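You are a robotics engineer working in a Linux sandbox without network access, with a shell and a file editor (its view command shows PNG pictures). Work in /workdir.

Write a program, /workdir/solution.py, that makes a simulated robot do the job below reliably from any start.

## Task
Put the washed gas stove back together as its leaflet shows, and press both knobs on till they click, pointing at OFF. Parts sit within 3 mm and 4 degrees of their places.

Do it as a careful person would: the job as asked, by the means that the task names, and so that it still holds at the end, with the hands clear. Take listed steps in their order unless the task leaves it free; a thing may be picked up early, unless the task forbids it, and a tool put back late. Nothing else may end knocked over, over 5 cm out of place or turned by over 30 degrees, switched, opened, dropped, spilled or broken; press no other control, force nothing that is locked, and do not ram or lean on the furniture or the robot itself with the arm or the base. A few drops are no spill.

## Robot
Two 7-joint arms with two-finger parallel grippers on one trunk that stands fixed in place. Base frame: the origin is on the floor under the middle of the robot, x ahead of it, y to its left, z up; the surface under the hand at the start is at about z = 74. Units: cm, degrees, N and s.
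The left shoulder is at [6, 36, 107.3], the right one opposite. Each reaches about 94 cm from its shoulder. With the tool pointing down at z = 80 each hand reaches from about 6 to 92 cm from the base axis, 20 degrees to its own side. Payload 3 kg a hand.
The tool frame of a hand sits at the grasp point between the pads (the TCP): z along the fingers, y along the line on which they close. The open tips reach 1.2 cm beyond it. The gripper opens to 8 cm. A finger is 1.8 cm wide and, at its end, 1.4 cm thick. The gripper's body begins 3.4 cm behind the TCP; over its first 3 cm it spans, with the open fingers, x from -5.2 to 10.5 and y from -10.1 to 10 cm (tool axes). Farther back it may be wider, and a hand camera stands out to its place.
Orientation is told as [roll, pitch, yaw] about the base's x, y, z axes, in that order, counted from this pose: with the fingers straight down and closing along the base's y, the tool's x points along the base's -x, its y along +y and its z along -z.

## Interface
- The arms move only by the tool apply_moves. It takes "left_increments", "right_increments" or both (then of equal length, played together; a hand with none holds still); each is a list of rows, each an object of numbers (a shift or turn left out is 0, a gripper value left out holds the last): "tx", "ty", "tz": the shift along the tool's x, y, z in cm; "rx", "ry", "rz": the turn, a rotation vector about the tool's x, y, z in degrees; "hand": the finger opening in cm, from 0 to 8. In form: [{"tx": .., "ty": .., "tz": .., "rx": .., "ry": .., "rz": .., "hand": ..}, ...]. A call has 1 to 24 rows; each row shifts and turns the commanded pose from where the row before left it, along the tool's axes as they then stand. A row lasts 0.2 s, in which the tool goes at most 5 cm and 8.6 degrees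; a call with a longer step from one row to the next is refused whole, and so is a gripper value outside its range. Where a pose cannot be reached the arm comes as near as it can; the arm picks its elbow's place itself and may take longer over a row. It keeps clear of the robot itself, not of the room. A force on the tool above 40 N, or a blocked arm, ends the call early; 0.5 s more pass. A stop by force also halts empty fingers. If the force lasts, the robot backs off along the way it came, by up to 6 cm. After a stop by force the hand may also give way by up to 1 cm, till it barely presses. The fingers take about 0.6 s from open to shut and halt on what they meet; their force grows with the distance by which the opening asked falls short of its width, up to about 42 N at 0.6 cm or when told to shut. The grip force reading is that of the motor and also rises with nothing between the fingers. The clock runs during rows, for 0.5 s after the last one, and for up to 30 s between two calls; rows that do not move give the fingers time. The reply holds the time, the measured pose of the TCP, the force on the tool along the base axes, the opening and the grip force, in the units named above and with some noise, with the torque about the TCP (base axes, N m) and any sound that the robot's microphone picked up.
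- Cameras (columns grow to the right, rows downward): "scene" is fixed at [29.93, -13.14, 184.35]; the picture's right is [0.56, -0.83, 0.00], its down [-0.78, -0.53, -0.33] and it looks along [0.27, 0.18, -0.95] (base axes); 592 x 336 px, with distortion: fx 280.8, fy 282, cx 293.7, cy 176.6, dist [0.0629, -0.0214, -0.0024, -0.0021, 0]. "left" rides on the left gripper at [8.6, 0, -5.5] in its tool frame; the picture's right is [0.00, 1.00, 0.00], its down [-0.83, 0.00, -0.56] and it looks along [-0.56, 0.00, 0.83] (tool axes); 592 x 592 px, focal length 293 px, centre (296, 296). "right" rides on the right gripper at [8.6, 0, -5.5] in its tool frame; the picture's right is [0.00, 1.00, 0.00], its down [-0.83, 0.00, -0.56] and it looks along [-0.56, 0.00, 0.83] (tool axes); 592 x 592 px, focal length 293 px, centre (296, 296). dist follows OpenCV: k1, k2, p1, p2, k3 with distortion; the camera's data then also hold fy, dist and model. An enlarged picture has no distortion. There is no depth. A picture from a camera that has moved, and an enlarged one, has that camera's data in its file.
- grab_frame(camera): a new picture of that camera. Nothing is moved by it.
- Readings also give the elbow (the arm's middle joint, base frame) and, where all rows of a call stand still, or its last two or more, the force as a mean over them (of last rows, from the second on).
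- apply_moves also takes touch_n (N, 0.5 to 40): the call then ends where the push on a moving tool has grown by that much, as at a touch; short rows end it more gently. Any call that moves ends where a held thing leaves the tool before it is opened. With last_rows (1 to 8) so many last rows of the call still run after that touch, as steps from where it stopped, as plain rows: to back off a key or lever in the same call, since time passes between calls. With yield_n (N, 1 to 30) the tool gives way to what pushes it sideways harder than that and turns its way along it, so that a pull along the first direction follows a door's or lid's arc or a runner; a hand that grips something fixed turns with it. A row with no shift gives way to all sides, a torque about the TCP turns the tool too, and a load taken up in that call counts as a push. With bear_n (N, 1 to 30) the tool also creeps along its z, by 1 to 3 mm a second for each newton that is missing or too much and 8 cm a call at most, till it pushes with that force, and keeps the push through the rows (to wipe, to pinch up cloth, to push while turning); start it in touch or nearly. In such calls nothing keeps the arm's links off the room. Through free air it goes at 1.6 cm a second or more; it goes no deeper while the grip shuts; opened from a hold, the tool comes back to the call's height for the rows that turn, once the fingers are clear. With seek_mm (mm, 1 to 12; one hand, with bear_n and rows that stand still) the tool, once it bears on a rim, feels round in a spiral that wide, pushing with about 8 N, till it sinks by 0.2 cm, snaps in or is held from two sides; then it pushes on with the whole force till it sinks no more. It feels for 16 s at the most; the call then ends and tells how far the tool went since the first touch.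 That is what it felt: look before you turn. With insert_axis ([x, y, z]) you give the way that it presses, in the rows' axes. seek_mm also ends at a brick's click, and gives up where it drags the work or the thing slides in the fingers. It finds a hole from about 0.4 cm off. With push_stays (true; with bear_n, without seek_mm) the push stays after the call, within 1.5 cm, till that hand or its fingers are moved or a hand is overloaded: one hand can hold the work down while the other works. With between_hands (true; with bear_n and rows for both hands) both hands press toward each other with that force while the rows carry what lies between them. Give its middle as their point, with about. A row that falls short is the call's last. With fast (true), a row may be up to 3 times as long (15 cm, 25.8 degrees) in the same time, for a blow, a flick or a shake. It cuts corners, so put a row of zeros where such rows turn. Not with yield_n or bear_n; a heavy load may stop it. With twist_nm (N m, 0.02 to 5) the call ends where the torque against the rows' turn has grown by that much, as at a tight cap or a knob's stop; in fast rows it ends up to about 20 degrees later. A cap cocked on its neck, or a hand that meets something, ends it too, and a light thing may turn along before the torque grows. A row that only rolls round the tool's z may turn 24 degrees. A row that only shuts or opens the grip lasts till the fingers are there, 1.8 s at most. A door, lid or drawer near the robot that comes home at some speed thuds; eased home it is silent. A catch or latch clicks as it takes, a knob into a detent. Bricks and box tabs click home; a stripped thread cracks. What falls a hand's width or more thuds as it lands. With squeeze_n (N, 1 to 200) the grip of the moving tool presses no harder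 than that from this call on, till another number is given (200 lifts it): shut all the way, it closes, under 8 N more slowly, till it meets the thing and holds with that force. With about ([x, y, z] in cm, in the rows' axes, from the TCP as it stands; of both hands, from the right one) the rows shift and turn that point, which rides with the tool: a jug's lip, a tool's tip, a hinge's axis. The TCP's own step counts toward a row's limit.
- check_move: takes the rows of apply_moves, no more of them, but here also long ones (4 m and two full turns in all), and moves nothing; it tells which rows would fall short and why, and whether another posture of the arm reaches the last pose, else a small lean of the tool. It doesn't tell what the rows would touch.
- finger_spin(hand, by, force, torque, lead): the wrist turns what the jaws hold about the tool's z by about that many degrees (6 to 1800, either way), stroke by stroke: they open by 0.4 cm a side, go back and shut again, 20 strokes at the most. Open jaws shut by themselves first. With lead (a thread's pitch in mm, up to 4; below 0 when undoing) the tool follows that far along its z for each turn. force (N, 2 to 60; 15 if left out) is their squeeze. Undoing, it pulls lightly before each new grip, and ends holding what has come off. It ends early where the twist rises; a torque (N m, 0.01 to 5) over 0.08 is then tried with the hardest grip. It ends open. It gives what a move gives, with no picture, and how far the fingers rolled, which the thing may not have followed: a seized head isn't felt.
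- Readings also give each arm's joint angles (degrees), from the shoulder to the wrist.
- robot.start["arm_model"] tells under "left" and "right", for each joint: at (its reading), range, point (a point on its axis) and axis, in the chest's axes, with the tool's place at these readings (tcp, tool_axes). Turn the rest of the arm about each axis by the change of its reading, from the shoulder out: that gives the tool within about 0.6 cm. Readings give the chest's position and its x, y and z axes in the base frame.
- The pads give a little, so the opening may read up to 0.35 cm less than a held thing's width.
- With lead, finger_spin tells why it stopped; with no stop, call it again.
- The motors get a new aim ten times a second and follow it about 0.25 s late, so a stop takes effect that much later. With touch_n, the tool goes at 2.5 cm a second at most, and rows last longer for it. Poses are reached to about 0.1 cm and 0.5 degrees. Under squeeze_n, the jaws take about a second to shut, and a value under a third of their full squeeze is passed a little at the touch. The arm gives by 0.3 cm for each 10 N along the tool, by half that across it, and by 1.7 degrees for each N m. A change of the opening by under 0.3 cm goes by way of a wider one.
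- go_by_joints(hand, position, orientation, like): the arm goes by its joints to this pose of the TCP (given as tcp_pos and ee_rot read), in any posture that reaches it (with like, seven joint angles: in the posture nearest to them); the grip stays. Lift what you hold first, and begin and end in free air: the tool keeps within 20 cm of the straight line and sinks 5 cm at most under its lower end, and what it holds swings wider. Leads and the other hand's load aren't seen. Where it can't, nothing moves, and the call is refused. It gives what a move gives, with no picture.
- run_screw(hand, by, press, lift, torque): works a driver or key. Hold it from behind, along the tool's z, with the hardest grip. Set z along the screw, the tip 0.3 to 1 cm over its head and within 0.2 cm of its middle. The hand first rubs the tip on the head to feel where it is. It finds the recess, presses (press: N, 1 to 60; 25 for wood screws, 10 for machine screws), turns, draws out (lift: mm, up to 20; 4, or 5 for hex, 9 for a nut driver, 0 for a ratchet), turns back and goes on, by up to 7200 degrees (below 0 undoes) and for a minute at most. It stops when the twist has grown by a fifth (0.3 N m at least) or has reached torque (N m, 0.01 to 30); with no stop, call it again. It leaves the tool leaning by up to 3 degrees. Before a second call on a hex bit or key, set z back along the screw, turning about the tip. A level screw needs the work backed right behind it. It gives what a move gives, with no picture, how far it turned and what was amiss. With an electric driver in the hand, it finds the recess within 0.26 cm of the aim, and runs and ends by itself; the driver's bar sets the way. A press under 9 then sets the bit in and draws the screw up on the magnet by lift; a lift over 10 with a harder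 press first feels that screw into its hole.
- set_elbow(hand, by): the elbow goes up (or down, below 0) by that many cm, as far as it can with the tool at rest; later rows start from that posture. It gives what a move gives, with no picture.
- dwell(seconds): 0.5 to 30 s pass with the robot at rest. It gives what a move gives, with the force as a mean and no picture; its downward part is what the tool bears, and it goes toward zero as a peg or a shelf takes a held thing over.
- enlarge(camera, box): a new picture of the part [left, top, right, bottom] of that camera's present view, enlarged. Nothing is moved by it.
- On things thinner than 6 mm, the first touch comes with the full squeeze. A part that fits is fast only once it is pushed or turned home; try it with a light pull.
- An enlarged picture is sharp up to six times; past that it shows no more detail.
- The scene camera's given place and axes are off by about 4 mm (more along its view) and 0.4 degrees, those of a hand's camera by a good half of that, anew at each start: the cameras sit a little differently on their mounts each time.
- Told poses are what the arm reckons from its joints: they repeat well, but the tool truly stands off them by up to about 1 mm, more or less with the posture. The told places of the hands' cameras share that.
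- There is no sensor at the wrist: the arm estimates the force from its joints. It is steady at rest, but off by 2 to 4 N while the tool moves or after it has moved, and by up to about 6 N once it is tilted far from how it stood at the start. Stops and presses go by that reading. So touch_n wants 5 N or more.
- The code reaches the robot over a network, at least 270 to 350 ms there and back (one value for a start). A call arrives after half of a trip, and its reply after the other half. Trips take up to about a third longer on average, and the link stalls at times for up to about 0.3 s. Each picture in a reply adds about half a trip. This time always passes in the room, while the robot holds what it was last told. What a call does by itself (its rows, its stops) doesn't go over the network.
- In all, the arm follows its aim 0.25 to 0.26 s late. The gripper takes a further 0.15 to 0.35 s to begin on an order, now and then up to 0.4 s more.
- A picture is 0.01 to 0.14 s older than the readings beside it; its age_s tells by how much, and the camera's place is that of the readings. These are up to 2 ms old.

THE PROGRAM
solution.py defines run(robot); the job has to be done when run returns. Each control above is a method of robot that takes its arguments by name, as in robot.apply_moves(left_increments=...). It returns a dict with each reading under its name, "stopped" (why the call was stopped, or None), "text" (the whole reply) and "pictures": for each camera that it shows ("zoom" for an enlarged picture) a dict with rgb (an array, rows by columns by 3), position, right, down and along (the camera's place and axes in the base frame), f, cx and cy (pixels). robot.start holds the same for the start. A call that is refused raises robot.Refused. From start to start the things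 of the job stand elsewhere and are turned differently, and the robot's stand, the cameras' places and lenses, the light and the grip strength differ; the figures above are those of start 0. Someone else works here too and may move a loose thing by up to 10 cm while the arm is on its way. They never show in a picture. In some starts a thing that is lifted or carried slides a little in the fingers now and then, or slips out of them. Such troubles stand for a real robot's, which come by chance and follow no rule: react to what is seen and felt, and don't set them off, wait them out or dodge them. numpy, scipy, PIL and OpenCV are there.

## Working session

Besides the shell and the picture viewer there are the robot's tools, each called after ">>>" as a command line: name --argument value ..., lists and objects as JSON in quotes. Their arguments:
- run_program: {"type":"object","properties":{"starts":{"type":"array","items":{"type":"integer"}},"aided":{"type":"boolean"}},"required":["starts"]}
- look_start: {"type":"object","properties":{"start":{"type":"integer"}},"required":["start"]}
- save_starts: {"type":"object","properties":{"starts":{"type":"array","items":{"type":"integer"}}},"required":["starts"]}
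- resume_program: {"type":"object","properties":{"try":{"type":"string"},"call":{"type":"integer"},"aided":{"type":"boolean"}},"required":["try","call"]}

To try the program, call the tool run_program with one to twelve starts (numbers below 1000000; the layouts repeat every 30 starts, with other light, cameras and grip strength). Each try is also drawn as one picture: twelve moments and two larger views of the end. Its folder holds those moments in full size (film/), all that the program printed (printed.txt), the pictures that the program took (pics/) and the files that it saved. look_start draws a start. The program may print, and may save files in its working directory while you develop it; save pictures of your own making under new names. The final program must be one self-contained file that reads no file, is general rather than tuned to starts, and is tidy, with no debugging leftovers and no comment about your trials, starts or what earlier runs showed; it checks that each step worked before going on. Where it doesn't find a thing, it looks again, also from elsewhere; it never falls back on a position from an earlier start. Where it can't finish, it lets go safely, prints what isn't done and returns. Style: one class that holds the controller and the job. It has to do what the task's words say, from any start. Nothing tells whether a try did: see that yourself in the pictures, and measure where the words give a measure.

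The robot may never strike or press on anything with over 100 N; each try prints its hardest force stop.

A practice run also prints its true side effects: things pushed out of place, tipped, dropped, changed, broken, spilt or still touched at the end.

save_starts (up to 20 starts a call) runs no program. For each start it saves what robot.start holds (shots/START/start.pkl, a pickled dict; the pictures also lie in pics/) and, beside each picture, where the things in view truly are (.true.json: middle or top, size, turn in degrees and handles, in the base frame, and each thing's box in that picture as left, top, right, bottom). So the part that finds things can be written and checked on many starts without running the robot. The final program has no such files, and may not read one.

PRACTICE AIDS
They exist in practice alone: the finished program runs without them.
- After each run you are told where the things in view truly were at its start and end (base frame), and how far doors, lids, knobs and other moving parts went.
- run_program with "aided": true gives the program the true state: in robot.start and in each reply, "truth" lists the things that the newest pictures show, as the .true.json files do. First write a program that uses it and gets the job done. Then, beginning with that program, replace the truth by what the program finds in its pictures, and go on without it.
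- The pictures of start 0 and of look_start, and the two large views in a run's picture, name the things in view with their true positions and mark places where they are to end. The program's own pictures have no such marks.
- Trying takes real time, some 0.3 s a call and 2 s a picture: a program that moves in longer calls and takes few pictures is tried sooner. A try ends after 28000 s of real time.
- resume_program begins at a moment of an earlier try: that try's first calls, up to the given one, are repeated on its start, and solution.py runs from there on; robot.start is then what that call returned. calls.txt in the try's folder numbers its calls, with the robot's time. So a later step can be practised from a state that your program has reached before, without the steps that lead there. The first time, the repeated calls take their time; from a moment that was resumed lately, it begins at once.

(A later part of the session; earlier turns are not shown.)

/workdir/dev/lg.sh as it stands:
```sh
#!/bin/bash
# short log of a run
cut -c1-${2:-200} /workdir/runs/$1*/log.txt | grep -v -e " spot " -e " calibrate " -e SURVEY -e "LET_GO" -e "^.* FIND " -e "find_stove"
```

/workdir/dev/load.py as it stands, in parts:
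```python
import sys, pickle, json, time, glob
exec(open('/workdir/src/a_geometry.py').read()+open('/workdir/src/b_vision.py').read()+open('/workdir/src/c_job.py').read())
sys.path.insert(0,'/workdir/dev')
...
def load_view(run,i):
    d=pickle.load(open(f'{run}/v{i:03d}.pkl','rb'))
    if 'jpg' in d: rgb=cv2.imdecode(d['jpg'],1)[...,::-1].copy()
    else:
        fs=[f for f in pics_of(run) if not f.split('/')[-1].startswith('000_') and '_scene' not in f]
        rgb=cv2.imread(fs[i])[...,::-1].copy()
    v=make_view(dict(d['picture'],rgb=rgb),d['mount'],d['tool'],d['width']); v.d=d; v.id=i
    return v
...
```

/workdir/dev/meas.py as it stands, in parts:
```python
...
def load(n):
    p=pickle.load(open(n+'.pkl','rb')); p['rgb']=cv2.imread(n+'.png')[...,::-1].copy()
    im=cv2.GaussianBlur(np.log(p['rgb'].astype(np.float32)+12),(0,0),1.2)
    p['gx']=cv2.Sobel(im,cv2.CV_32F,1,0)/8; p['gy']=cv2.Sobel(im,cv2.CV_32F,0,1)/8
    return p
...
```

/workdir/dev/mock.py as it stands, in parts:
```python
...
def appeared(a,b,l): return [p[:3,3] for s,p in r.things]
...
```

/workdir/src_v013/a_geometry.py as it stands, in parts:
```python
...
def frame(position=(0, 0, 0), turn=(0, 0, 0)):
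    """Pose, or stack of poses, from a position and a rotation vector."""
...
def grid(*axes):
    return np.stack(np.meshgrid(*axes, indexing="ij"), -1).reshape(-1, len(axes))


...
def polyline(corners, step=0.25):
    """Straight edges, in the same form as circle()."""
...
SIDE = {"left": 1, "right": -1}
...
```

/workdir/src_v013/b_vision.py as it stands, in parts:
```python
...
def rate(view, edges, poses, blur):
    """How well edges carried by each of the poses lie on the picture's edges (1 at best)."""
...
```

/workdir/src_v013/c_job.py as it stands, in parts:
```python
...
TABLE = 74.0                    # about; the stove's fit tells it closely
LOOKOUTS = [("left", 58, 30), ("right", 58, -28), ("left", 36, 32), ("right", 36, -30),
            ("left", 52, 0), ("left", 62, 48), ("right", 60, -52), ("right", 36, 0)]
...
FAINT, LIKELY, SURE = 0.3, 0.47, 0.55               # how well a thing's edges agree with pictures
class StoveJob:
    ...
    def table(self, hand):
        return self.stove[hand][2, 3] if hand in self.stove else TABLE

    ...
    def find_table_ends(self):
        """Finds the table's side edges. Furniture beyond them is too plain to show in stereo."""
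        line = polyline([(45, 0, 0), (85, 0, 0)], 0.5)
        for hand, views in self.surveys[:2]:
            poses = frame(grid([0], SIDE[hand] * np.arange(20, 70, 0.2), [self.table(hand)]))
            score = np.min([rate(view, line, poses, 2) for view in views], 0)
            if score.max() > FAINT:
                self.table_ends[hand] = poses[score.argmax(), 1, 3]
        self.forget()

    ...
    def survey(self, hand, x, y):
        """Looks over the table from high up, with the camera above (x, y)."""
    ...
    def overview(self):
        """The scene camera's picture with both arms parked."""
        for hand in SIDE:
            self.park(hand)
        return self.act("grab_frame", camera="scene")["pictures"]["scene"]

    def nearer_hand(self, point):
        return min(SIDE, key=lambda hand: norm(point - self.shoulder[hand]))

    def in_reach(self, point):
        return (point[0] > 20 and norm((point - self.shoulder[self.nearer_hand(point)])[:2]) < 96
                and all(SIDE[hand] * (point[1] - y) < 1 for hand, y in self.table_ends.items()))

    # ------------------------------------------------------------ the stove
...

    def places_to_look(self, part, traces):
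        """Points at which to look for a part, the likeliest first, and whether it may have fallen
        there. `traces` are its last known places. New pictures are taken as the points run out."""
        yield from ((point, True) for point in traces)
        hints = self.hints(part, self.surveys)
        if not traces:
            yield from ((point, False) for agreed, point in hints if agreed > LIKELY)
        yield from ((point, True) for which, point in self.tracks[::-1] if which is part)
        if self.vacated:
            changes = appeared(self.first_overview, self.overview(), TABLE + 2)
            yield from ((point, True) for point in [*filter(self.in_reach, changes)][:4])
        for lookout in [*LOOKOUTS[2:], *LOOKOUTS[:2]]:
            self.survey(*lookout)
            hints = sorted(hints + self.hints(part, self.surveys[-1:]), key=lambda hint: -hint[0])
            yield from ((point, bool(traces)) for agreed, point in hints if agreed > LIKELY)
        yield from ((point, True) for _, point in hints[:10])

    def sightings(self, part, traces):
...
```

```bash
cd /workdir && for r in runs/0{09,10,11,12,13}*; do grep -B1 -E "CHECK (left|right) knob" $r/log.txt | grep -v '^--' | paste - - | sed -E 's/.*-> \(([^)]*)\) (q[0-9.]+) TRUE (\[[^]]*\] h-?[0-9]+ l[0-9]+ foot [0-9.]+).*CHECK (.*) cpu.*/\1 \2 | \3 | \4/' | sed "s|^|$r |"; done
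```

```text
runs/009_start1 54.19 6.49 81.71 h-0.5 l1.5 q0.87 | [54.1, 6.6, 82.8] h0 l0 foot 81.7 | right knob => (-11.22 10.54 7.83 h-0.4 l1.5) 
runs/009_start1 54.17 -14.71 81.72 h0.1 l1.6 q0.82 | [54.1, -14.6, 82.8] h0 l0 foot 81.7 | right knob => (-11.23 -10.64 7.83 h0.2 l1.6) 
runs/009_start2 54.00 6.62 81.49 h-0.3 l1.1 q0.87 | [54.1, 6.6, 82.8] h0 l0 foot 81.7 | left knob => (-11.22 10.59 7.69 h-0.3 l1.1) 
runs/009_start2 53.97 -14.59 81.56 h0.9 l0.8 q0.82 | [54.1, -14.6, 82.8] h1 l0 foot 81.7 | left knob => (-11.22 -10.61 7.76 h1.0 l0.8) 
runs/009_start6 54.08 16.55 81.76 h0.6 l0.2 q0.78 | [54.1, 16.6, 82.8] h1 l0 foot 81.7 | left knob => (-11.18 10.60 7.79 h0.2 l0.2) 
runs/009_start6 54.12 -4.80 81.73 h0.1 l1.0 q0.84 | [54.1, -4.6, 82.8] h0 l0 foot 81.7 | right knob => (-11.25 -10.64 7.83 h-0.0 l1.0) 
runs/009_start7 63.98 21.48 81.71 h-0.1 l1.2 q0.83 | [64.1, 21.6, 82.8] h0 l0 foot 81.7 | left knob => (-11.21 10.59 7.79 h-0.2 l1.2) 
runs/009_start7 64.01 0.30 81.68 h0.3 l1.3 q0.88 | [64.1, 0.4, 82.8] h0 l0 foot 81.7 | left knob => (-11.23 -10.60 7.77 h0.2 l1.3) 
runs/010_start10 59.08 11.50 81.62 h-1.0 l1.3 q0.87 | [59.1, 11.6, 82.8] h-1 l0 foot 81.7 | left knob => (-11.14 10.65 7.75 h-1.1 l1.3) 
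runs/010_start10 58.99 -9.69 81.67 h0.1 l0.4 q0.78 | [59.1, -9.6, 82.8] h0 l0 foot 81.7 | left knob => (-11.27 -10.51 7.80 h-0.0 l0.4) 
runs/010_start11 54.00 16.56 81.43 h19.0 l0.7 q0.79 | [54.1, 16.6, 82.7] h19 l0 foot 81.6 | left knob => None 
runs/010_start11 54.07 16.59 81.54 h-0.8 l1.2 q0.88 | [54.1, 16.6, 82.8] h-1 l0 foot 81.7 | left knob => (-11.18 10.66 7.78 h-0.9 l1.2) 
runs/010_start11 54.05 -4.60 81.52 h0.4 l1.2 q0.90 | [54.1, -4.6, 82.8] h0 l0 foot 81.7 | left knob => (-11.27 -10.52 7.76 h0.2 l1.2) 
runs/010_start12 54.09 6.72 81.61 h0.5 l1.2 q0.89 | [54.1, 6.6, 82.8] h0 l0 foot 81.7 | left knob => (-11.20 10.64 7.81 h0.4 l1.2) 
runs/010_start12 54.08 -14.49 81.61 h0.8 l1.0 q0.84 | [54.1, -14.6, 82.8] h1 l0 foot 81.7 | left knob => (-11.24 -10.54 7.81 h0.7 l1.0) 
runs/010_start5 54.04 11.47 81.55 h-0.1 l0.8 q0.88 | [54.1, 11.6, 82.8] h0 l0 foot 81.7 | left knob => (-11.23 10.61 7.76 h0.2 l0.8) 
runs/010_start5 54.02 -9.78 81.51 h-0.4 l0.6 q0.86 | [54.1, -9.6, 82.8] h0 l0 foot 81.7 | left knob => (-11.16 -10.63 7.72 h-0.2 l0.6) 
runs/010_start8 64.10 11.55 81.59 h-0.1 l1.4 q0.87 | [64.1, 11.6, 82.8] h0 l0 foot 81.7 | left knob => (-11.22 10.59 7.73 h0.1 l1.4) 
runs/010_start8 63.99 -9.64 81.62 h0.1 l0.4 q0.87 | [64.1, -9.6, 82.8] h0 l0 foot 81.7 | left knob => (-11.26 -10.60 7.75 h0.2 l0.4) 
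runs/010_start9 54.07 6.49 81.59 h0.2 l1.1 q0.89 | [54.1, 6.6, 82.8] h0 l0 foot 81.7 | left knob => (-11.22 10.61 7.78 h0.2 l1.1) 
runs/010_start9 54.04 -14.69 81.62 h0.2 l0.3 q0.84 | [54.1, -14.6, 82.8] h0 l0 foot 81.7 | left knob => (-11.24 -10.56 7.81 h0.1 l0.3) 
runs/011_start13 54.12 11.66 81.75 h-0.2 l1.4 q0.88 | [54.1, 11.6, 82.8] h0 l0 foot 81.7 | left knob => (-11.18 10.63 7.80 h-0.3 l1.4) 
runs/011_start13 54.13 -9.53 81.81 h-0.7 l1.4 q0.86 | [54.1, -9.6, 82.8] h-1 l0 foot 81.7 | left knob => (-11.21 -10.55 7.87 h-0.8 l1.4) 
runs/011_start14 54.12 11.64 81.48 h-0.4 l0.5 q0.88 | [54.1, 11.6, 82.8] h0 l0 foot 81.7 | left knob => (-11.23 10.61 7.77 h-0.3 l0.5) 
runs/011_start15 58.87 1.47 81.37 h108.7 l0.3 q0.19 | [63.7, 8.3, 75.1] h172 l180 foot 74.0 | left knob => None 
runs/011_start15 58.97 1.63 81.39 h-0.1 l1.0 q0.81 | [59.1, 1.6, 82.8] h0 l0 foot 81.7 | left knob => (-11.33 10.66 7.69 h0.1 l1.0) 
runs/011_start15 58.88 -19.66 81.43 h-0.4 l0.6 q0.73 | [59.1, -19.6, 82.8] h0 l0 foot 81.7 | left knob => (-11.31 -10.61 7.73 h-0.2 l0.6) 
runs/011_start16 54.08 6.55 81.64 h-0.3 l0.8 q0.87 | [54.1, 6.6, 82.8] h0 l0 foot 81.7 | left knob => (-11.22 10.64 7.79 h-0.4 l0.8) 
runs/011_start16 54.09 -14.65 81.58 h-0.1 l0.4 q0.84 | [54.1, -14.6, 82.8] h0 l0 foot 81.7 | left knob => (-11.25 -10.56 7.73 h-0.2 l0.4) 
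runs/011_start17 54.02 6.56 81.58 h-0.1 l0.5 q0.82 | [54.1, 6.6, 82.8] h0 l0 foot 81.7 | left knob => (-11.27 10.59 7.76 h0.2 l0.5) 
runs/011_start18 59.11 6.50 81.58 h0.4 l1.4 q0.89 | [59.1, 6.6, 82.8] h0 l0 foot 81.7 | left knob => (-11.17 10.64 7.79 h0.2 l1.4) 
runs/011_start18 59.13 -14.74 81.51 h-0.1 l1.1 q0.85 | [59.1, -14.6, 82.8] h-1 l0 foot 81.7 | left knob => (-11.21 -10.59 7.72 h-0.2 l1.1) 
runs/012_start12 54.09 6.70 81.58 h0.4 l1.3 q0.86 | [54.1, 6.6, 82.8] h0 l0 foot 81.7 | left knob => (-11.22 10.60 7.77 h0.4 l1.3) 
runs/012_start3 54.12 6.59 81.61 h0.8 l0.8 q0.89 | [54.1, 6.6, 82.8] h1 l0 foot 81.7 | left knob => (-11.22 10.61 7.80 h0.8 l0.8) 
runs/012_start7 63.92 21.44 81.66 h-1.6 l0.8 q0.86 | [64.0, 21.5, 82.8] h-2 l0 foot 81.7 | left knob => (-11.30 10.52 7.75 h-1.6 l0.8) 
runs/012_start9 54.04 6.50 81.60 h-0.2 l0.8 q0.89 | [54.1, 6.6, 82.8] h0 l0 foot 81.7 | left knob => (-11.24 10.62 7.81 h-0.2 l0.8) 
runs/013_start19 59.11 11.60 81.60 h-0.1 l1.4 q0.88 | [59.1, 11.6, 82.8] h0 l0 foot 81.7 | left knob => (-11.20 10.61 7.72 h-0.0 l1.4) 
runs/013_start19 59.08 -9.63 81.64 h-0.0 l1.2 q0.88 | [59.1, -9.6, 82.8] h0 l0 foot 81.7 | left knob => (-11.20 -10.61 7.77 h0.0 l1.2) 
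runs/013_start33 54.24 6.61 81.64 h-0.5 l1.4 q0.89 | [54.1, 6.6, 82.8] h-1 l0 foot 81.7 | left knob => (-11.18 10.60 7.77 h-0.5 l1.4) 
runs/013_start33 54.24 -14.63 81.57 h-1.0 l0.3 q0.81 | [54.1, -14.6, 82.8] h-1 l0 foot 81.7 | left knob => (-11.17 -10.63 7.70 h-1.0 l0.3) 
runs/013_start38 64.03 11.67 81.52 h0.1 l0.7 q0.85 | [64.1, 11.6, 82.8] h0 l0 foot 81.7 | left knob => (-11.22 10.63 7.78 h0.0 l0.7) 
runs/013_start38 64.05 -9.53 81.52 h0.9 l1.1 q0.88 | [64.1, -9.6, 82.8] h1 l0 foot 81.7 | left knob => (-11.24 -10.57 7.77 h0.9 l1.1) 
runs/013_start40 59.07 11.55 81.67 h-10.7 l1.2 q0.88 | [59.1, 11.6, 82.8] h-11 l0 foot 81.7 | left knob => None 
runs/013_start40 59.07 11.53 81.59 h0.6 l1.1 q0.89 | [59.1, 11.6, 82.8] h1 l0 foot 81.7 | left knob => (-11.21 10.61 7.73 h0.4 l1.1) 
runs/013_start40 59.11 -9.68 81.61 h0.2 l1.3 q0.87 | [59.1, -9.6, 82.8] h0 l0 foot 81.7 | left knob => (-11.22 -10.59 7.76 h0.0 l1.3) 
runs/013_start46 54.23 6.54 81.66 h2.5 l0.3 q0.83 | [54.1, 6.6, 82.8] h3 l0 foot 81.7 | left knob => (-11.22 10.59 7.71 h2.7 l0.3) 
runs/013_start46 54.18 -14.68 81.74 h0.2 l0.7 q0.81 | [54.1, -14.6, 82.8] h0 l0 foot 81.7 | left knob => (-11.19 -10.62 7.78 h0.3 l0.7) 
```

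```bash
cd /workdir && dev/lg.sh 013_start46 220 | sed -n '/^\[12[6-9] /,/^\[16[0-9] /p' | head -50; python3 - <<'EOF'
import pickle
s=pickle.load(open('/workdir/shots/0/start.pkl','rb'))
print(s['arm_model']['left']['range'])
EOF
```

```text
[127 334s] PUT right ring cover => [65.38 -3.9  83.65]  cpu 0
[127 334s] BRING ring cover (0.00 0.00 9.60 h0.0 l0.0) => [right [[65.38 -3.9  83.65] [ 71.31 -29.08  74.05]]]  cpu 7
[132 348s]    fit 40 check ring cover [40, 41] (65.34 -3.89 83.57 h0.1 l0.0) -> (65.35 -3.88 83.63 h0.1 l0.2) q0.74 TRUE [65.3, -4.0, 84.1] h-69 l0 foot 83.6
[132 348s] CHECK right ring cover => (0.01 0.00 9.66 h-0.0 l0.2)  cpu 1
[132 348s] FIT_PART ring cover (0.00 0.00 9.60 h0.0 l0.0) => False  cpu 7
[137 365s] LOOK_FOR crown [ 82.09 -34.14  73.95] => (81.98 -34.11 73.95 h0.0 l0.0)  cpu 1
[137 365s] PLAN crown (81.98 -34.11 73.95 h0.0 l0.0) => [right (0.00 0.00 3.60 h45.0 l0.0)]  cpu 2
[139 372s]    fit 43 take crown [44] (81.98 -34.11 73.95 h0.0 l0.0) -> (82.05 -34.18 73.95 h0.0 l0.0) q0.02 TRUE [75.9, -37.6, 75.7] h-87 l0 foot 74.0
[139 372s] TAKE right crown => None  cpu 0
[139 372s] PICK right crown => None tool (81.99 -34.07 81.04 h45.2 l0.2) w 5.59 J [-16, 61, 26, 67, -27, 58, -32] cpu 0
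[139 372s] BRING crown (0.00 0.00 7.40 h0.0 l0.0) => [right [[ 81.98 -34.11  73.95]]]  cpu 6
[145 386s]    fit 45 spot_fallen crown [45, 46, 47] (75.78 -37.51 73.97 h0.0 l0.0) -> (75.95 -37.46 73.97 h0.0 l0.6) q0.77 TRUE [75.9, -37.6, 75.7] h-87 l0 foot 74.0
[145 386s]    fit 46 spot_fallen crown [45, 46, 47] (75.95 -37.46 73.97 h0.0 l0.6) -> (75.95 -37.46 73.97 h0.0 l0.6) q0.77 TRUE [75.9, -37.6, 75.7] h-87 l0 foot 74.0
[145 386s]    fit 47 spot_fallen crown [45, 46, 47] (75.78 -37.51 77.37 h0.0 l180.0) -> (75.92 -37.48 77.37 h79.7 l179.4) q0.75 TRUE [75.9, -37.6, 75.7] h-87 l0 foot 74.0
[145 386s]    fit 48 spot_fallen crown [45, 46, 47] (75.92 -37.48 77.37 h79.7 l179.4) -> (75.92 -37.48 77.37 h84.6 l179.4) q0.76 TRUE [75.9, -37.6, 75.7] h-87 l0 foot 74.0
[145 386s]    fit 49 spot_fallen crown [45, 46, 47] (75.78 -38.38 74.53 h90.0 l16.0) -> (75.82 -37.75 73.97 h89.5 l5.3) q0.65 TRUE [75.9, -37.6, 75.7] h-87 l0 foot 74.0
[145 386s]    fit 50 spot_fallen crown [45, 46, 47] (75.82 -37.75 73.97 h89.5 l5.3) -> (75.95 -37.47 73.97 h90.2 l0.4) q0.76 TRUE [75.9, -37.6, 75.7] h-87 l0 foot 74.0
[145 386s]    fit 51 spot_fallen crown [45, 46, 47] (75.78 -36.64 74.53 h-90.0 l16.0) -> (75.91 -37.17 73.98 h-88.9 l5.5) q0.64 TRUE [75.9, -37.6, 75.7] h-87 l0 foot 74.0
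[145 386s]    fit 52 spot_fallen crown [45, 46, 47] (75.91 -37.17 73.98 h-88.9 l5.5) -> (75.95 -37.44 73.96 h-89.3 l0.8) q0.76 TRUE [75.9, -37.6, 75.7] h-87 l0 foot 74.0
[145 386s]    fit 53 spot_fallen crown [45, 46, 47] (76.51 -37.84 74.53 h135.0 l16.0) -> (76.31 -37.75 73.95 h136.7 l8.1) q0.55 TRUE [75.9, -37.6, 75.7] h-87 l0 foot 74.0
[145 386s]    fit 54 spot_fallen crown [45, 46, 47] (76.31 -37.75 73.95 h136.7 l8.1) -> (75.96 -37.47 73.97 h136.4 l0.6) q0.76 TRUE [75.9, -37.6, 75.7] h-87 l0 foot 74.0
[145 386s]    fit 55 spot_fallen crown [45, 46, 47] (74.78 -36.76 74.80 h-30.0 l24.0) -> (75.49 -37.09 74.25 h-33.3 l9.6) q0.52 TRUE [75.9, -37.6, 75.7] h-87 l0 foot 74.0
[145 386s]    fit 56 spot_fallen crown [45, 46, 47] (75.49 -37.09 74.25 h-33.3 l9.6) -> (75.94 -37.44 73.97 h-33.8 l0.8) q0.75 TRUE [75.9, -37.6, 75.7] h-87 l0 foot 74.0
[145 386s]    fit 57 spot_fallen crown [45, 46, 47] (74.91 -37.51 74.53 h0.0 l16.0) -> (75.64 -37.56 73.98 h0.0 l5.4) q0.64 TRUE [75.9, -37.6, 75.7] h-87 l0 foot 74.0
[145 386s]    fit 58 spot_fallen crown [45, 46, 47] (75.64 -37.56 73.98 h0.0 l5.4) -> (75.94 -37.47 73.97 h0.5 l0.4) q0.76 TRUE [75.9, -37.6, 75.7] h-87 l0 foot 74.0
[145 386s]    fit 59 spot_fallen crown [45, 46, 47] (75.52 -37.16 77.92 h-27.7 l154.0) -> (75.87 -37.44 77.29 h-43.8 l157.6) q0.49 TRUE [75.9, -37.6, 75.7] h-87 l0 foot 74.0
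[145 386s]    fit 60 spot_fallen crown [45, 46, 47] (75.87 -37.44 77.29 h-43.8 l157.6) -> (75.87 -37.43 77.28 h-50.2 l158.5) q0.48 TRUE [75.9, -37.6, 75.7] h-87 l0 foot 74.0
[145 386s]    fit 61 spot_fallen crown [45, 46, 47] (75.94 -37.60 77.92 h138.5 l154.0) -> (75.91 -37.48 77.69 h135.5 l167.8) q0.49 TRUE [75.9, -37.6, 75.7] h-87 l0 foot 74.0
[145 386s]    fit 62 spot_fallen crown [45, 46, 47] (75.91 -37.48 77.69 h135.5 l167.8) -> (75.93 -37.49 77.38 h121.0 l175.6) q0.62 TRUE [75.9, -37.6, 75.7] h-87 l0 foot 74.0
[145 386s]    fit 63 spot_fallen crown [45, 46, 47] (76.11 -37.33 77.92 h-166.2 l154.0) -> (75.98 -37.47 77.42 h-165.2 l168.9) q0.52 TRUE [75.9, -37.6, 75.7] h-87 l0 foot 74.0
[145 386s]    fit 64 spot_fallen crown [45, 46, 47] (75.98 -37.47 77.42 h-165.2 l168.9) -> (75.95 -37.47 77.35 h-133.3 l175.4) q0.65 TRUE [75.9, -37.6, 75.7] h-87 l0 foot 74.0
[145 386s]    fit 65 spot_fallen crown [45, 46, 47] (75.69 -37.17 77.92 h-83.1 l154.0) -> (75.90 -37.39 77.35 h-60.7 l158.0) q0.45 TRUE [75.9, -37.6, 75.7] h-87 l0 foot 74.0
[145 386s]    fit 66 spot_fallen crown [45, 46, 47] (75.90 -37.39 77.35 h-60.7 l158.0) -> (75.90 -37.40 77.31 h-47.2 l160.6) q0.47 TRUE [75.9, -37.6, 75.7] h-87 l0 foot 74.0
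[145 386s]    fit 67 spot_fallen crown [45, 46, 47] (77.27 -37.51 74.80 h180.0 l24.0) -> (76.89 -37.57 74.13 h179.4 l17.9) q0.45 TRUE [75.9, -37.6, 75.7] h-87 l0 foot 74.0
[145 386s]    fit 68 spot_fallen crown [45, 46, 47] (76.89 -37.57 74.13 h179.4 l17.9) -> (76.44 -37.37 73.98 h179.1 l9.3) q0.57 TRUE [75.9, -37.6, 75.7] h-87 l0 foot 74.0
[149 406s]    fit 69 inspect crown [48, 49] (75.93 -37.49 73.95 h-0.0 l0.0) -> (75.95 -37.45 74.06 h0.9 l0.2) q0.79 TRUE [75.9, -37.6, 75.7] h-87 l0 foot 74.0
[149 406s]    fit 70 inspect crown [48, 49] (75.95 -37.46 73.97 h0.0 l0.6) -> (75.95 -37.45 74.06 h0.0 l0.2) q0.78 TRUE [75.9, -37.6, 75.7] h-87 l0 foot 74.0
[149 406s]    fit 71 inspect crown [48, 49] (75.92 -37.48 77.37 h84.6 l179.4) -> (75.93 -37.46 77.45 h60.8 l179.8) q0.78 TRUE [75.9, -37.6, 75.7] h-87 l0 foot 74.0
[149 406s]    fit 72 inspect crown [48, 49] (75.95 -37.47 73.97 h90.2 l0.4) -> (75.95 -37.45 74.05 h91.2 l0.2) q0.79 TRUE [75.9, -37.6, 75.7] h-87 l0 foot 74.0
[149 406s]    fit 73 inspect crown [48, 49] (75.95 -37.44 73.96 h-89.3 l0.8) -> (75.94 -37.45 74.05 h-88.1 l0.2) q0.78 TRUE [75.9, -37.6, 75.7] h-87 l0 foot 74.0
[149 406s]    fit 74 inspect crown [48, 49] (75.96 -37.47 73.97 h136.4 l0.6) -> (75.94 -37.46 74.05 h136.3 l0.2) q0.78 TRUE [75.9, -37.6, 75.7] h-87 l0 foot 74.0
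[149 406s]    fit 75 inspect crown [48, 49] (75.94 -37.44 73.97 h-33.8 l0.8) -> (75.95 -37.45 74.05 h-32.9 l0.2) q0.79 TRUE [75.9, -37.6, 75.7] h-87 l0 foot 74.0
[149 406s]    fit 76 inspect crown [48, 49] (75.94 -37.47 73.97 h0.5 l0.4) -> (75.95 -37.45 74.05 h0.3 l0.3) q0.78 TRUE [75.9, -37.6, 75.7] h-87 l0 foot 74.0
[149 406s]    fit 77 inspect crown [48, 49] (75.93 -37.49 77.38 h121.0 l175.6) -> (75.93 -37.46 77.45 h-43.6 l179.6) q0.78 TRUE [75.9, -37.6, 75.7] h-87 l0 foot 74.0
[149 406s]    fit 78 inspect crown [48, 49] (75.95 -37.47 77.35 h-133.3 l175.4) -> (75.93 -37.46 77.45 h-131.5 l179.8) q0.78 TRUE [75.9, -37.6, 75.7] h-87 l0 foot 74.0
[149 406s]    fit 79 inspect crown [48, 49] (76.44 -37.37 73.98 h179.1 l9.3) -> (76.04 -37.31 74.00 h179.3 l3.4) q0.54 TRUE [75.9, -37.6, 75.7] h-87 l0 foot 74.0
[149 406s]    fit 80 inspect crown [48, 49] (75.92 -37.48 77.37 h-106.6 l179.4) -> (75.93 -37.46 77.46 h-152.4 l179.8) q0.78 TRUE [75.9, -37.6, 75.7] h-87 l0 foot 74.0
[149 406s] LOOK_FOR crown [ 81.98 -34.11  73.95] => (75.95 -37.45 74.06 h0.9 l0.2)  cpu 14
[149 406s] PLAN crown (75.95 -37.45 74.06 h0.9 l0.2) => [right (0.00 0.00 3.60 h15.0 l0.0)]  cpu 2
[151 414s]    fit 81 take crown [50] (75.95 -37.45 74.06 h0.9 l0.2) -> (75.96 -37.46 74.01 h0.9 l0.2) q0.67 TRUE [75.9, -37.6, 75.7] h-87 l0 foot 74.0
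[[-164.0, 164.0], [-99.0, 99.0], [-164.0, 164.0], [6.0, 174.0], [-164.0, 164.0], [-33.0, 179.0], [-209.0, 119.0]]
```

```bash
cd /workdir && cat > dev/edge2.py <<'EOF'
exec(open('/workdir/dev/load.py').read())
for run in sorted(glob.glob('runs/0*_start*')):
    if not glob.glob(run+'/job.pkl') or run<'runs/008': continue
    j=pickle.load(open(run+'/job.pkl','rb')); st=j['stove']['left']
    out=[]
    for hand,ids in (('left',(0,1)),('right',(2,3))):
        vs=[load_view(run,i) for i in ids]
        for v in vs: v.camera=v.told@j['mount'][hand]
        off=SIDE[hand]*np.arange(25,75,0.2)
        poses=frame(grid([0],st[1,3]+off,[st[2,3]]))
        for a,b in ((45,85),(40,95)):
            line=polyline([(a,0,0),(b,0,0)],0.5)
            sc=np.min([rate(v,line,poses,2) for v in vs],0)
            k=sc.argmax(); rest=sc[abs(off-off[k])>2].max()
            out.append('%s %.1f %.2f (%.2f)'%(hand[0],off[k],sc[k],rest))
    print(run[5:],*out,sep=' | ')
EOF
python3 dev/edge2.py
```

```text
008_start0 | l 48.0 0.65 (0.09) | l 48.0 0.67 (0.07) | r -57.2 0.11 (0.09) | r -58.0 0.12 (0.07)
008_start3 | l 48.0 0.72 (0.08) | l 48.0 0.73 (0.10) | r -57.6 0.13 (0.08) | r -57.6 0.15 (0.06)
008_start4 | l 48.0 0.68 (0.09) | l 48.0 0.70 (0.07) | r -57.4 0.13 (0.09) | r -57.6 0.14 (0.07)
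009_start1 | l 48.0 0.72 (0.09) | l 48.0 0.71 (0.07) | r -57.6 0.10 (0.09) | r -57.8 0.16 (0.07)
009_start2 | l 48.0 0.70 (0.08) | l 48.0 0.70 (0.06) | r -57.8 0.10 (0.09) | r -58.0 0.19 (0.08)
009_start6 | l 48.0 0.62 (0.12) | l 48.0 0.65 (0.09) | r -57.6 0.12 (0.08) | r -57.8 0.14 (0.11)
009_start7 | l 48.0 0.63 (0.07) | l 48.0 0.65 (0.06) | r -57.8 0.14 (0.11) | r -57.6 0.11 (0.08)
010_start10 | l 48.0 0.63 (0.07) | l 48.0 0.66 (0.09) | r -57.4 0.13 (0.08) | r -57.6 0.13 (0.07)
010_start11 | l 48.0 0.69 (0.07) | l 48.0 0.70 (0.06) | r -57.4 0.12 (0.08) | r -57.6 0.13 (0.07)
010_start12 | l 48.0 0.69 (0.09) | l 48.0 0.69 (0.07) | r -41.0 0.10 (0.09) | r -57.8 0.13 (0.07)
010_start5 | l 48.0 0.64 (0.07) | l 48.0 0.64 (0.05) | r -57.4 0.13 (0.08) | r -58.6 0.12 (0.07)
010_start8 | l 48.0 0.61 (0.08) | l 48.0 0.57 (0.08) | r -57.6 0.15 (0.09) | r -57.6 0.12 (0.07)
010_start9 | l 48.0 0.69 (0.11) | l 48.0 0.69 (0.11) | r -57.4 0.14 (0.10) | r -57.6 0.17 (0.09)
011_start13 | l 48.0 0.66 (0.08) | l 48.0 0.69 (0.08) | r -57.6 0.13 (0.09) | r -57.8 0.17 (0.07)
011_start14 | l 48.0 0.64 (0.09) | l 48.0 0.65 (0.07) | r -57.4 0.13 (0.09) | r -57.6 0.12 (0.07)
011_start15 | l 48.0 0.62 (0.11) | l 48.0 0.64 (0.08) | r -54.0 0.09 (0.08) | r -58.0 0.10 (0.07)
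011_start16 | l 48.0 0.64 (0.08) | l 48.0 0.66 (0.07) | r -57.6 0.10 (0.10) | r -57.8 0.16 (0.07)
011_start17 | l 48.0 0.67 (0.09) | l 48.0 0.67 (0.11) | r -57.6 0.10 (0.10) | r -57.8 0.15 (0.08)
011_start18 | l 48.0 0.67 (0.08) | l 48.0 0.69 (0.06) | r -57.4 0.14 (0.10) | r -57.4 0.13 (0.08)
012_start12 | l 48.0 0.70 (0.10) | l 48.0 0.71 (0.07) | r -57.6 0.10 (0.10) | r -58.0 0.16 (0.07)
012_start3 | l 48.0 0.72 (0.10) | l 48.0 0.73 (0.07) | r -57.6 0.13 (0.08) | r -57.8 0.14 (0.06)
012_start7 | l 48.0 0.65 (0.07) | l 48.0 0.67 (0.07) | r -57.6 0.15 (0.10) | r -57.6 0.12 (0.07)
012_start9 | l 48.0 0.68 (0.10) | l 48.0 0.66 (0.10) | r -57.4 0.14 (0.10) | r -57.6 0.17 (0.09)
013_start19 | l 48.0 0.66 (0.09) | l 48.0 0.68 (0.09) | r -57.6 0.14 (0.09) | r -57.8 0.12 (0.08)
013_start33 | l 48.0 0.71 (0.11) | l 48.0 0.72 (0.09) | r -57.4 0.12 (0.09) | r -57.8 0.18 (0.07)
013_start38 | l 48.0 0.65 (0.08) | l 48.0 0.60 (0.06) | r -57.8 0.15 (0.09) | r -57.8 0.12 (0.07)
013_start40 | l 48.0 0.63 (0.08) | l 48.0 0.66 (0.09) | r -57.6 0.14 (0.09) | r -57.6 0.14 (0.07)
013_start45 | l 48.0 0.66 (0.11) | l 48.0 0.69 (0.08) | r -36.0 0.08 (0.08) | r -58.0 0.09 (0.07)
013_start46 | l 48.0 0.70 (0.09) | l 48.0 0.70 (0.08) | r -57.2 0.11 (0.09) | r -57.6 0.15 (0.07)
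```

```bash
cd /workdir && python3 - <<'EOF'
exec(open('/workdir/dev/load.py').read())
ims=[]
for run in ('runs/013_start45','runs/013_start33'):
    ims.append(np.hstack([load_view(run,i).rgb[...,::-1] for i in (0,3)]))
cv2.imwrite('dev/o.png',np.vstack(ims))
EOF
```

```text
(no output)
```

View /workdir/dev/o.png

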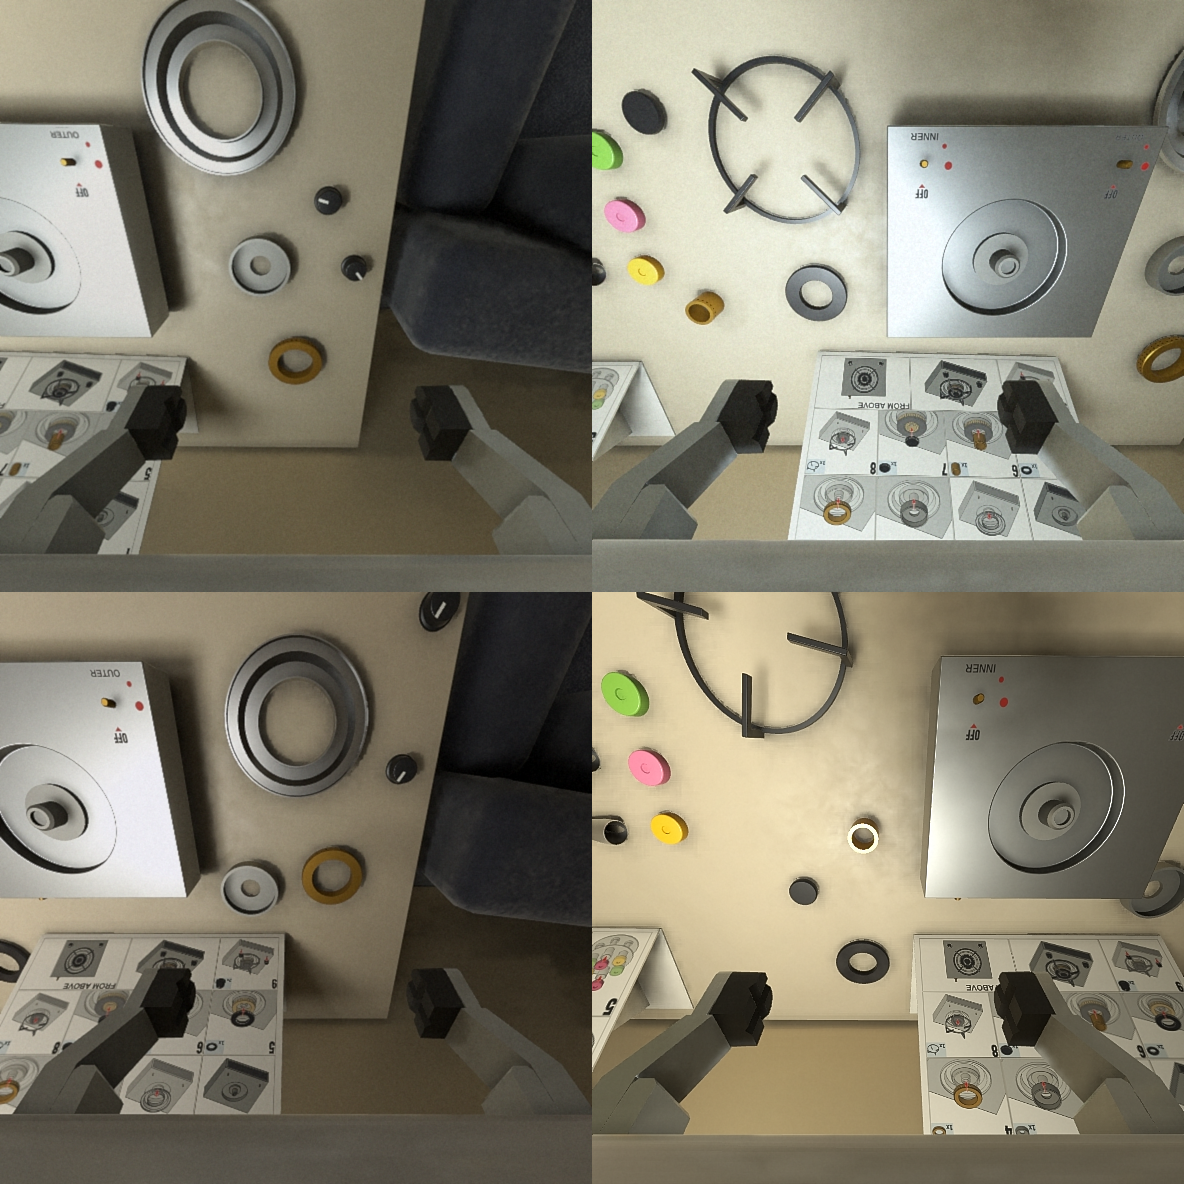

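```bash
cd /workdir && python3 - <<'EOF'
p='src/c_job.py'; s=open(p).read()
def rep(a,b):
    global s
    assert s.count(a)==1,(s.count(a),a)
    s=s.replace(a,b)
rep('''        line = polyline([(45, 0, 0), (85, 0, 0)], 0.5)
        for hand, views in self.surveys[:2]:
            poses = frame(grid([0], SIDE[hand] * np.arange(20, 70, 0.2), [self.table(hand)]))
            score = np.min([rate(view, line, poses, 2) for view in views], 0)
            if score.max() > FAINT:
''','''        line = polyline([(40, 0, 0), (95, 0, 0)], 0.5)
        for hand, views in self.surveys[:2]:
            beside_stove = self.stove[hand][1, 3] + SIDE[hand] * np.arange(25, 75, 0.2)
            poses = frame(grid([0], beside_stove, [self.table(hand)]))
            score = np.min([rate(view, line, poses, 2) for view in views], 0)
            if score.max() > 0.4:
''')
rep('''        return (point[0] > 20 and norm((point - self.shoulder[self.nearer_hand(point)])[:2]) < 96
                and all(SIDE[hand] * (point[1] - y) < 1 for hand, y in self.table_ends.items()))
''','''        return point[0] > 26 and norm((point - self.shoulder[self.nearer_hand(point)])[:2]) < 96
''')
rep('''    def places_to_look(self, part, traces):
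        """Points at which to look for a part, the likeliest first, and whether it may have fallen
        there. `traces` are its last known places. New pictures are taken as the points run out."""
        yield from ((point, True) for point in traces)
        hints = self.hints(part, self.surveys)
        if not traces:
            yield from ((point, False) for agreed, point in hints if agreed > LIKELY)
        yield from ((point, True) for which, point in self.tracks[::-1] if which is part)
        if self.vacated:
            changes = appeared(self.first_overview, self.overview(), TABLE + 2)
            yield from ((point, True) for point in [*filter(self.in_reach, changes)][:4])
        for lookout in [*LOOKOUTS[2:], *LOOKOUTS[:2]]:
            self.survey(*lookout)
            hints = sorted(hints + self.hints(part, self.surveys[-1:]), key=lambda hint: -hint[0])
            yield from ((point, bool(traces)) for agreed, point in hints if agreed > LIKELY)
        yield from ((point, True) for _, point in hints[:10])
''','''    def landings(self, part):
        """Points where the part may have come down: where it was let go, or the scene changed."""
        yield from (point for which, point in self.tracks[::-1] if which is part)
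        if self.tracks:
            changes = appeared(self.first_overview, self.overview(), TABLE + 2)
            yield from [*filter(self.in_reach, changes)][:4]

    def places_to_look(self, part, traces):
        """Points at which to look for a part, the likeliest first, and whether it may have fallen
        there. `traces` are its last known places. New pictures are taken as the points run out."""
        if traces:
            yield from ((point, True) for point in itertools.chain(traces, self.landings(part)))
        hints = [(agreed, point) for agreed, point in self.hints(part, self.surveys)
                 if all(norm(point - old) > 2 for old in self.vacated)]
        for lookout in [*LOOKOUTS[2:], *LOOKOUTS[:2], None]:
            yield from ((point, bool(traces)) for agreed, point in hints if agreed > LIKELY)
            if lookout:
                self.survey(*lookout)
                hints += self.hints(part, self.surveys[-1:])
                hints.sort(key=lambda hint: -hint[0])
        yield from ((point, True) for point in self.landings(part))
        yield from ((point, True) for _, point in hints[:10])
''')
open(p,'w').write(s)
EOF
grep -n "vacated" src/c_job.py; cat dev/mock.py | head -80
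```

```text
30:        self.vacated = []                                   # where parts have lain on the table
439:                 if all(norm(point - old) > 2 for old in self.vacated)]
470:        room = self.clutter_tree.query(self.vacated)[0] - part.radius
471:        places = np.array(self.vacated)[room >= min(7, room.max())]
657:                self.vacated.append(origin)
"""Kinematic mock with truth in place of vision: catches logic errors only."""
exec(open('/workdir/dev/load.py').read())
rng=np.random.default_rng(int(sys.argv[2]))
P=float(sys.argv[3])
class R:
    class Refused(Exception): pass
    def __init__(s,i):
        s.start=pickle.load(open(f'/workdir/shots/{i}/start.pkl','rb'))
        s.things=[[NAMES[t['name']],true_pose(t)] for t in truth_of(i) if t['name'] in NAMES]
        s.st=[p for a,p in s.things if a is STOVE][0]
        j=StoveJob(s); s.T={h:j.tool(h) for h in SIDE}; s.w={h:8. for h in SIDE}; s.held={h:None for h in SIDE}; s.t=0; s.n=0
    def reply(s,stopped=None,heard=None):
        r=dict(stopped=stopped,text='',heard=heard,t=s.t,pictures={})
        for h in SIDE:
            r[h+'_tcp_pos']=s.T[h][:3,3].tolist(); r[h+'_ee_rot']=Rotation.from_matrix((s.T[h]@DOWN)[:3,:3]).as_euler('xyz',degrees=True).tolist()
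            r[h+'_width']=s.w[h]; r[h+'_finger_force']=40 if s.held[h] else 0; r[h+'_ft_force']=[0,0,0]; r[h+'_joint angles']=[0]*7; r[h+'_elbow']=s.start[h+'_elbow']
        return r
    def drop(s,th):
        tip=rng.choice([0,15,90,180] if th[0].under else [0,15]) 
        a=spin(rng.uniform(0,360))@frame(turn=(0,tip,0))@spin(rng.uniform(0,360))
        a[:2,3]=th[1][:2,3]+rng.normal(size=2)*2
        sk=moved(a,th[0].skin); H=surface_heights(sk[:,:2],[tuple(t) for t in s.things if t is not th],74.)
        a[2,3]=(H-sk[:,2]).max(); th[1]=a; print('     DROP',th[0].name,F(a))
    def apply_moves(s,left_increments=None,right_increments=None,**k):
        s.n+=1; heard=None
        for h,rows in (('left',left_increments),('right',right_increments)):
            if not rows: continue
            assert len(rows)<=24
            for r in rows:
                d=[r.get(x,0) for x in ('tx','ty','tz')]; t=[r.get(x,0) for x in ('rx','ry','rz')]
                assert norm(d)<=5 and norm(t)<=8.6,(d,t)
                s.T[h]=s.T[h]@frame(d,t); s.t+=.2
                if 'hand' in r:
                    assert 0<=r['hand']<=8
                    if r['hand']==0:
                        c=min(s.things,key=lambda th:distance_to(th[0],th[1],s.T[h][None,:3,3]+.6*s.T[h][:3,2])[0] if th[0] is not STOVE else 9)
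                        s.held[h]=(c,inv(s.T[h])@c[1]); s.w[h]=c[0].width if s.held[h][1][2,2]<0 else c[0].under[1]
                    else:
                        s.w[h]=r['hand']
                        if s.held[h]:
                            th=s.held[h][0]; s.held[h]=None
                            if s.held[OTHER[h]]: print('   passed',th[0].name,F(s.T[h]@DOWN),F(s.T[OTHER[h]]@DOWN),s.T[h][:3,0].round(1),s.T[OTHER[h]][:3,0].round(1))
                            if 3<lean(th[1])<120 and th[1][2,3]<77.5 and th[0].under:
                                if lean(th[1])<50: th[1]=frame((*th[1][:2,3],74),(0,0,heading(th[1])))
                                print('   released',F(th[1]))
                            for p,at in STEPS:
                                if p is th[0] and norm((s.st@at-th[1])[:3,3])<p.slide+.7: th[1][:3,3]=(s.st@at)[:3,3]
                if s.held[h]:
                    th=s.held[h][0]; th[1]=s.T[h]@s.held[h][1]
                    if k.get('touch_n',0)>15: heard='snap'
                    elif rng.random()<P/40:
                        s.held[h]=None; s.w[h]=0; s.drop(th); return s.reply('left the tool')
        return s.reply(None,heard)
    def go_by_joints(s,hand,position,orientation,like=None):
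        T=frame(position); T[:3,:3]=Rotation.from_euler('xyz',orientation,degrees=True).as_matrix(); s.T[hand]=T@DOWN
        if s.held[hand]: s.held[hand][0][1]=s.T[hand]@s.held[hand][1]
        return s.reply()
    def grab_frame(s,camera): return dict(pictures={camera:camera},stopped=None,text='')
    def enlarge(s,camera,box):
        assert 0<=box[0]<box[2]<=592 and 0<=box[1]<box[3]<=592,box
        return dict(pictures={'zoom':camera},stopped=None,text='')
r=R(int(sys.argv[1]))
def make_view(picture,mount,tool,width): return SimpleNamespace(camera=tool@CAMERA,told=tool@CAMERA,open=np.ones((592,592),np.uint8),f=293,centre=np.array([296,296.]))
def stereo_points(a,b): return np.zeros((0,3))
def without(v,s): return v
def colour_fits(*a): return True
def best_turn(s,p,v,per,blur=2): return p
def pointed(p,v): return p
def ported(p,v,o): return p
def appeared(a,b,l): return [p[:3,3] for s,p in r.things]
def mine(shape): return [p for a,p in r.things if a.name==shape.name or (shape is BURNER and a is STOVE)]
def scan(shape,view,att,low,high,others=(),count=6): return [p for p in mine(shape) if lean(p)<3 and p[2,3]<74.4 and (p[:2,3]>low).all() and (p[:2,3]<high).all()]
def rummage(shape,views,point,solids,floor,reach=9): return [p for p in mine(shape) if norm(p[:2,3]-point[:2])<reach]
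def fit(things,views,spread,others=(),pivot=None):
    s,p=things[0]; q=min(mine(s),key=lambda q:norm(q[:3,3]-p[:3,3]))
    if norm(q[:3,3]-p[:3,3])>1 or lean(inv(p)@q)>12: return p,.1
    return (q if getattr(s,'period',1) else q@spin(-heading(inv(p)@q))),.8
class J(StoveJob):
    def calibrate(s,h): return True
    def find_table_ends(s): s.table_ends={'left':r.st[1,3]+48}; s.forget()
```

```bash
cd /workdir && python3 - <<'EOF'
p='src/c_job.py'; s=open(p).read()
def rep(a,b):
    global s
    assert s.count(a)==1,(s.count(a),a)
    s=s.replace(a,b)
rep('''        if self.tracks:
            changes = appeared(self.first_overview, self.overview(), TABLE + 2)
            yield from [*filter(self.in_reach, changes)][:4]
''','''        changes = appeared(self.first_overview, self.overview(), TABLE + 2)
        yield from [*filter(self.in_reach, changes)][:4]
''')
rep('''        for lookout in [*LOOKOUTS[2:], *LOOKOUTS[:2], None]:
            yield from ((point, bool(traces)) for agreed, point in hints if agreed > LIKELY)
            if lookout:
                self.survey(*lookout)
                hints += self.hints(part, self.surveys[-1:])
                hints.sort(key=lambda hint: -hint[0])
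''','''        yield from ((point, bool(traces)) for agreed, point in hints if agreed > LIKELY)
        for lookout in [*LOOKOUTS[2:], *LOOKOUTS[:2]]:
            self.survey(*lookout)
            hints = sorted(hints + self.hints(part, self.surveys[-1:]), key=lambda hint: -hint[0])
            yield from ((point, bool(traces)) for agreed, point in hints if agreed > LIKELY)
''')
open(p,'w').write(s)
EOF
sed -n 420,465p src/c_job.py; sed -n 80,120p dev/mock.py; for a in "3 1 0" "15 2 0.3" ; do timeout 500 python3 dev/mock.py $a | tail -4; done
```

```text
        """(agreement, point) wherever the surveys may show the part, the likeliest first."""
        found = [(agreed, pose[:3, 3]) for hand, views in surveys
                 for pose, agreed in self.spot(part, hand, views, (24, -72), (104, 72))
                 if self.in_reach(pose[:3, 3])]
        return sorted(found, key=lambda hint: -hint[0])

    def landings(self, part):
        """Points where the part may have come down: where it was let go, or the scene changed."""
        yield from (point for which, point in self.tracks[::-1] if which is part)
        changes = appeared(self.first_overview, self.overview(), TABLE + 2)
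        yield from [*filter(self.in_reach, changes)][:4]

    def places_to_look(self, part, traces):
        """Points at which to look for a part, the likeliest first, and whether it may have fallen
        there. `traces` are its last known places. New pictures are taken as the points run out."""
        if traces:
            yield from ((point, True) for point in itertools.chain(traces, self.landings(part)))
        hints = [(agreed, point) for agreed, point in self.hints(part, self.surveys)
                 if all(norm(point - old) > 2 for old in self.vacated)]
        yield from ((point, bool(traces)) for agreed, point in hints if agreed > LIKELY)
        for lookout in [*LOOKOUTS[2:], *LOOKOUTS[:2]]:
            self.survey(*lookout)
            hints = sorted(hints + self.hints(part, self.surveys[-1:]), key=lambda hint: -hint[0])
            yield from ((point, bool(traces)) for agreed, point in hints if agreed > LIKELY)
        yield from ((point, True) for point in self.landings(part))
        yield from ((point, True) for _, point in hints[:10])

    def sightings(self, part, traces):
        """Poses in which the part is seen lying loose, for as long as there are places to look."""
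        tried = []
        for point, fallen in self.places_to_look(part, traces):
            if all(norm((point - old)[:2]) > 4 or fallen > then for old, then in tried):
                tried.append((point, fallen))
                pose = self.look_for(part, point, fallen)
                if pose is not None:
                    yield pose

    # ------------------------------------------------------------ planning a grasp

    @staticmethod
    def seat_target(part, place):
        """A target: the poses (in the stove's frame) in which a part may be set down, and how."""
        poses = place @ spin(np.arange(0, 360, part.period or 15))
        return SimpleNamespace(poses=poses, on_table=False, slide=part.slide, tilt=40,
                               snaps=part is KNOB)

    def find_table_ends(s): s.table_ends={'left':r.st[1,3]+48}; s.forget()
    def plan(s,part,pose,*a,**k):
        x=super().plan(part,pose,*a,**k); print('plan',part.name,F(pose),len(a[0].poses),x[0],x[0] and F(x[1]@DOWN),flush=True); return x
J(r).run(); print(r.n,r.t)
plan knob (44.70 40.60 74.00 h-30.0 l0.0) 1 left (0.00 0.00 2.24 h-30.0 l8.0)
plan knob (60.90 39.10 74.00 h-32.0 l0.0) 1 left (0.00 0.00 2.33 h-90.0 l24.0)
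The stove is together, and both knobs are on at OFF.
143 293.1999999999919
   released (73.10 20.20 74.00 h-90.0 l0.0)
plan knob (73.10 20.20 74.00 h-90.0 l0.0) 1 left (0.00 0.00 2.15 h0.0 l0.0)
The stove is together, and both knobs are on at OFF.
241 501.3999999999801
```

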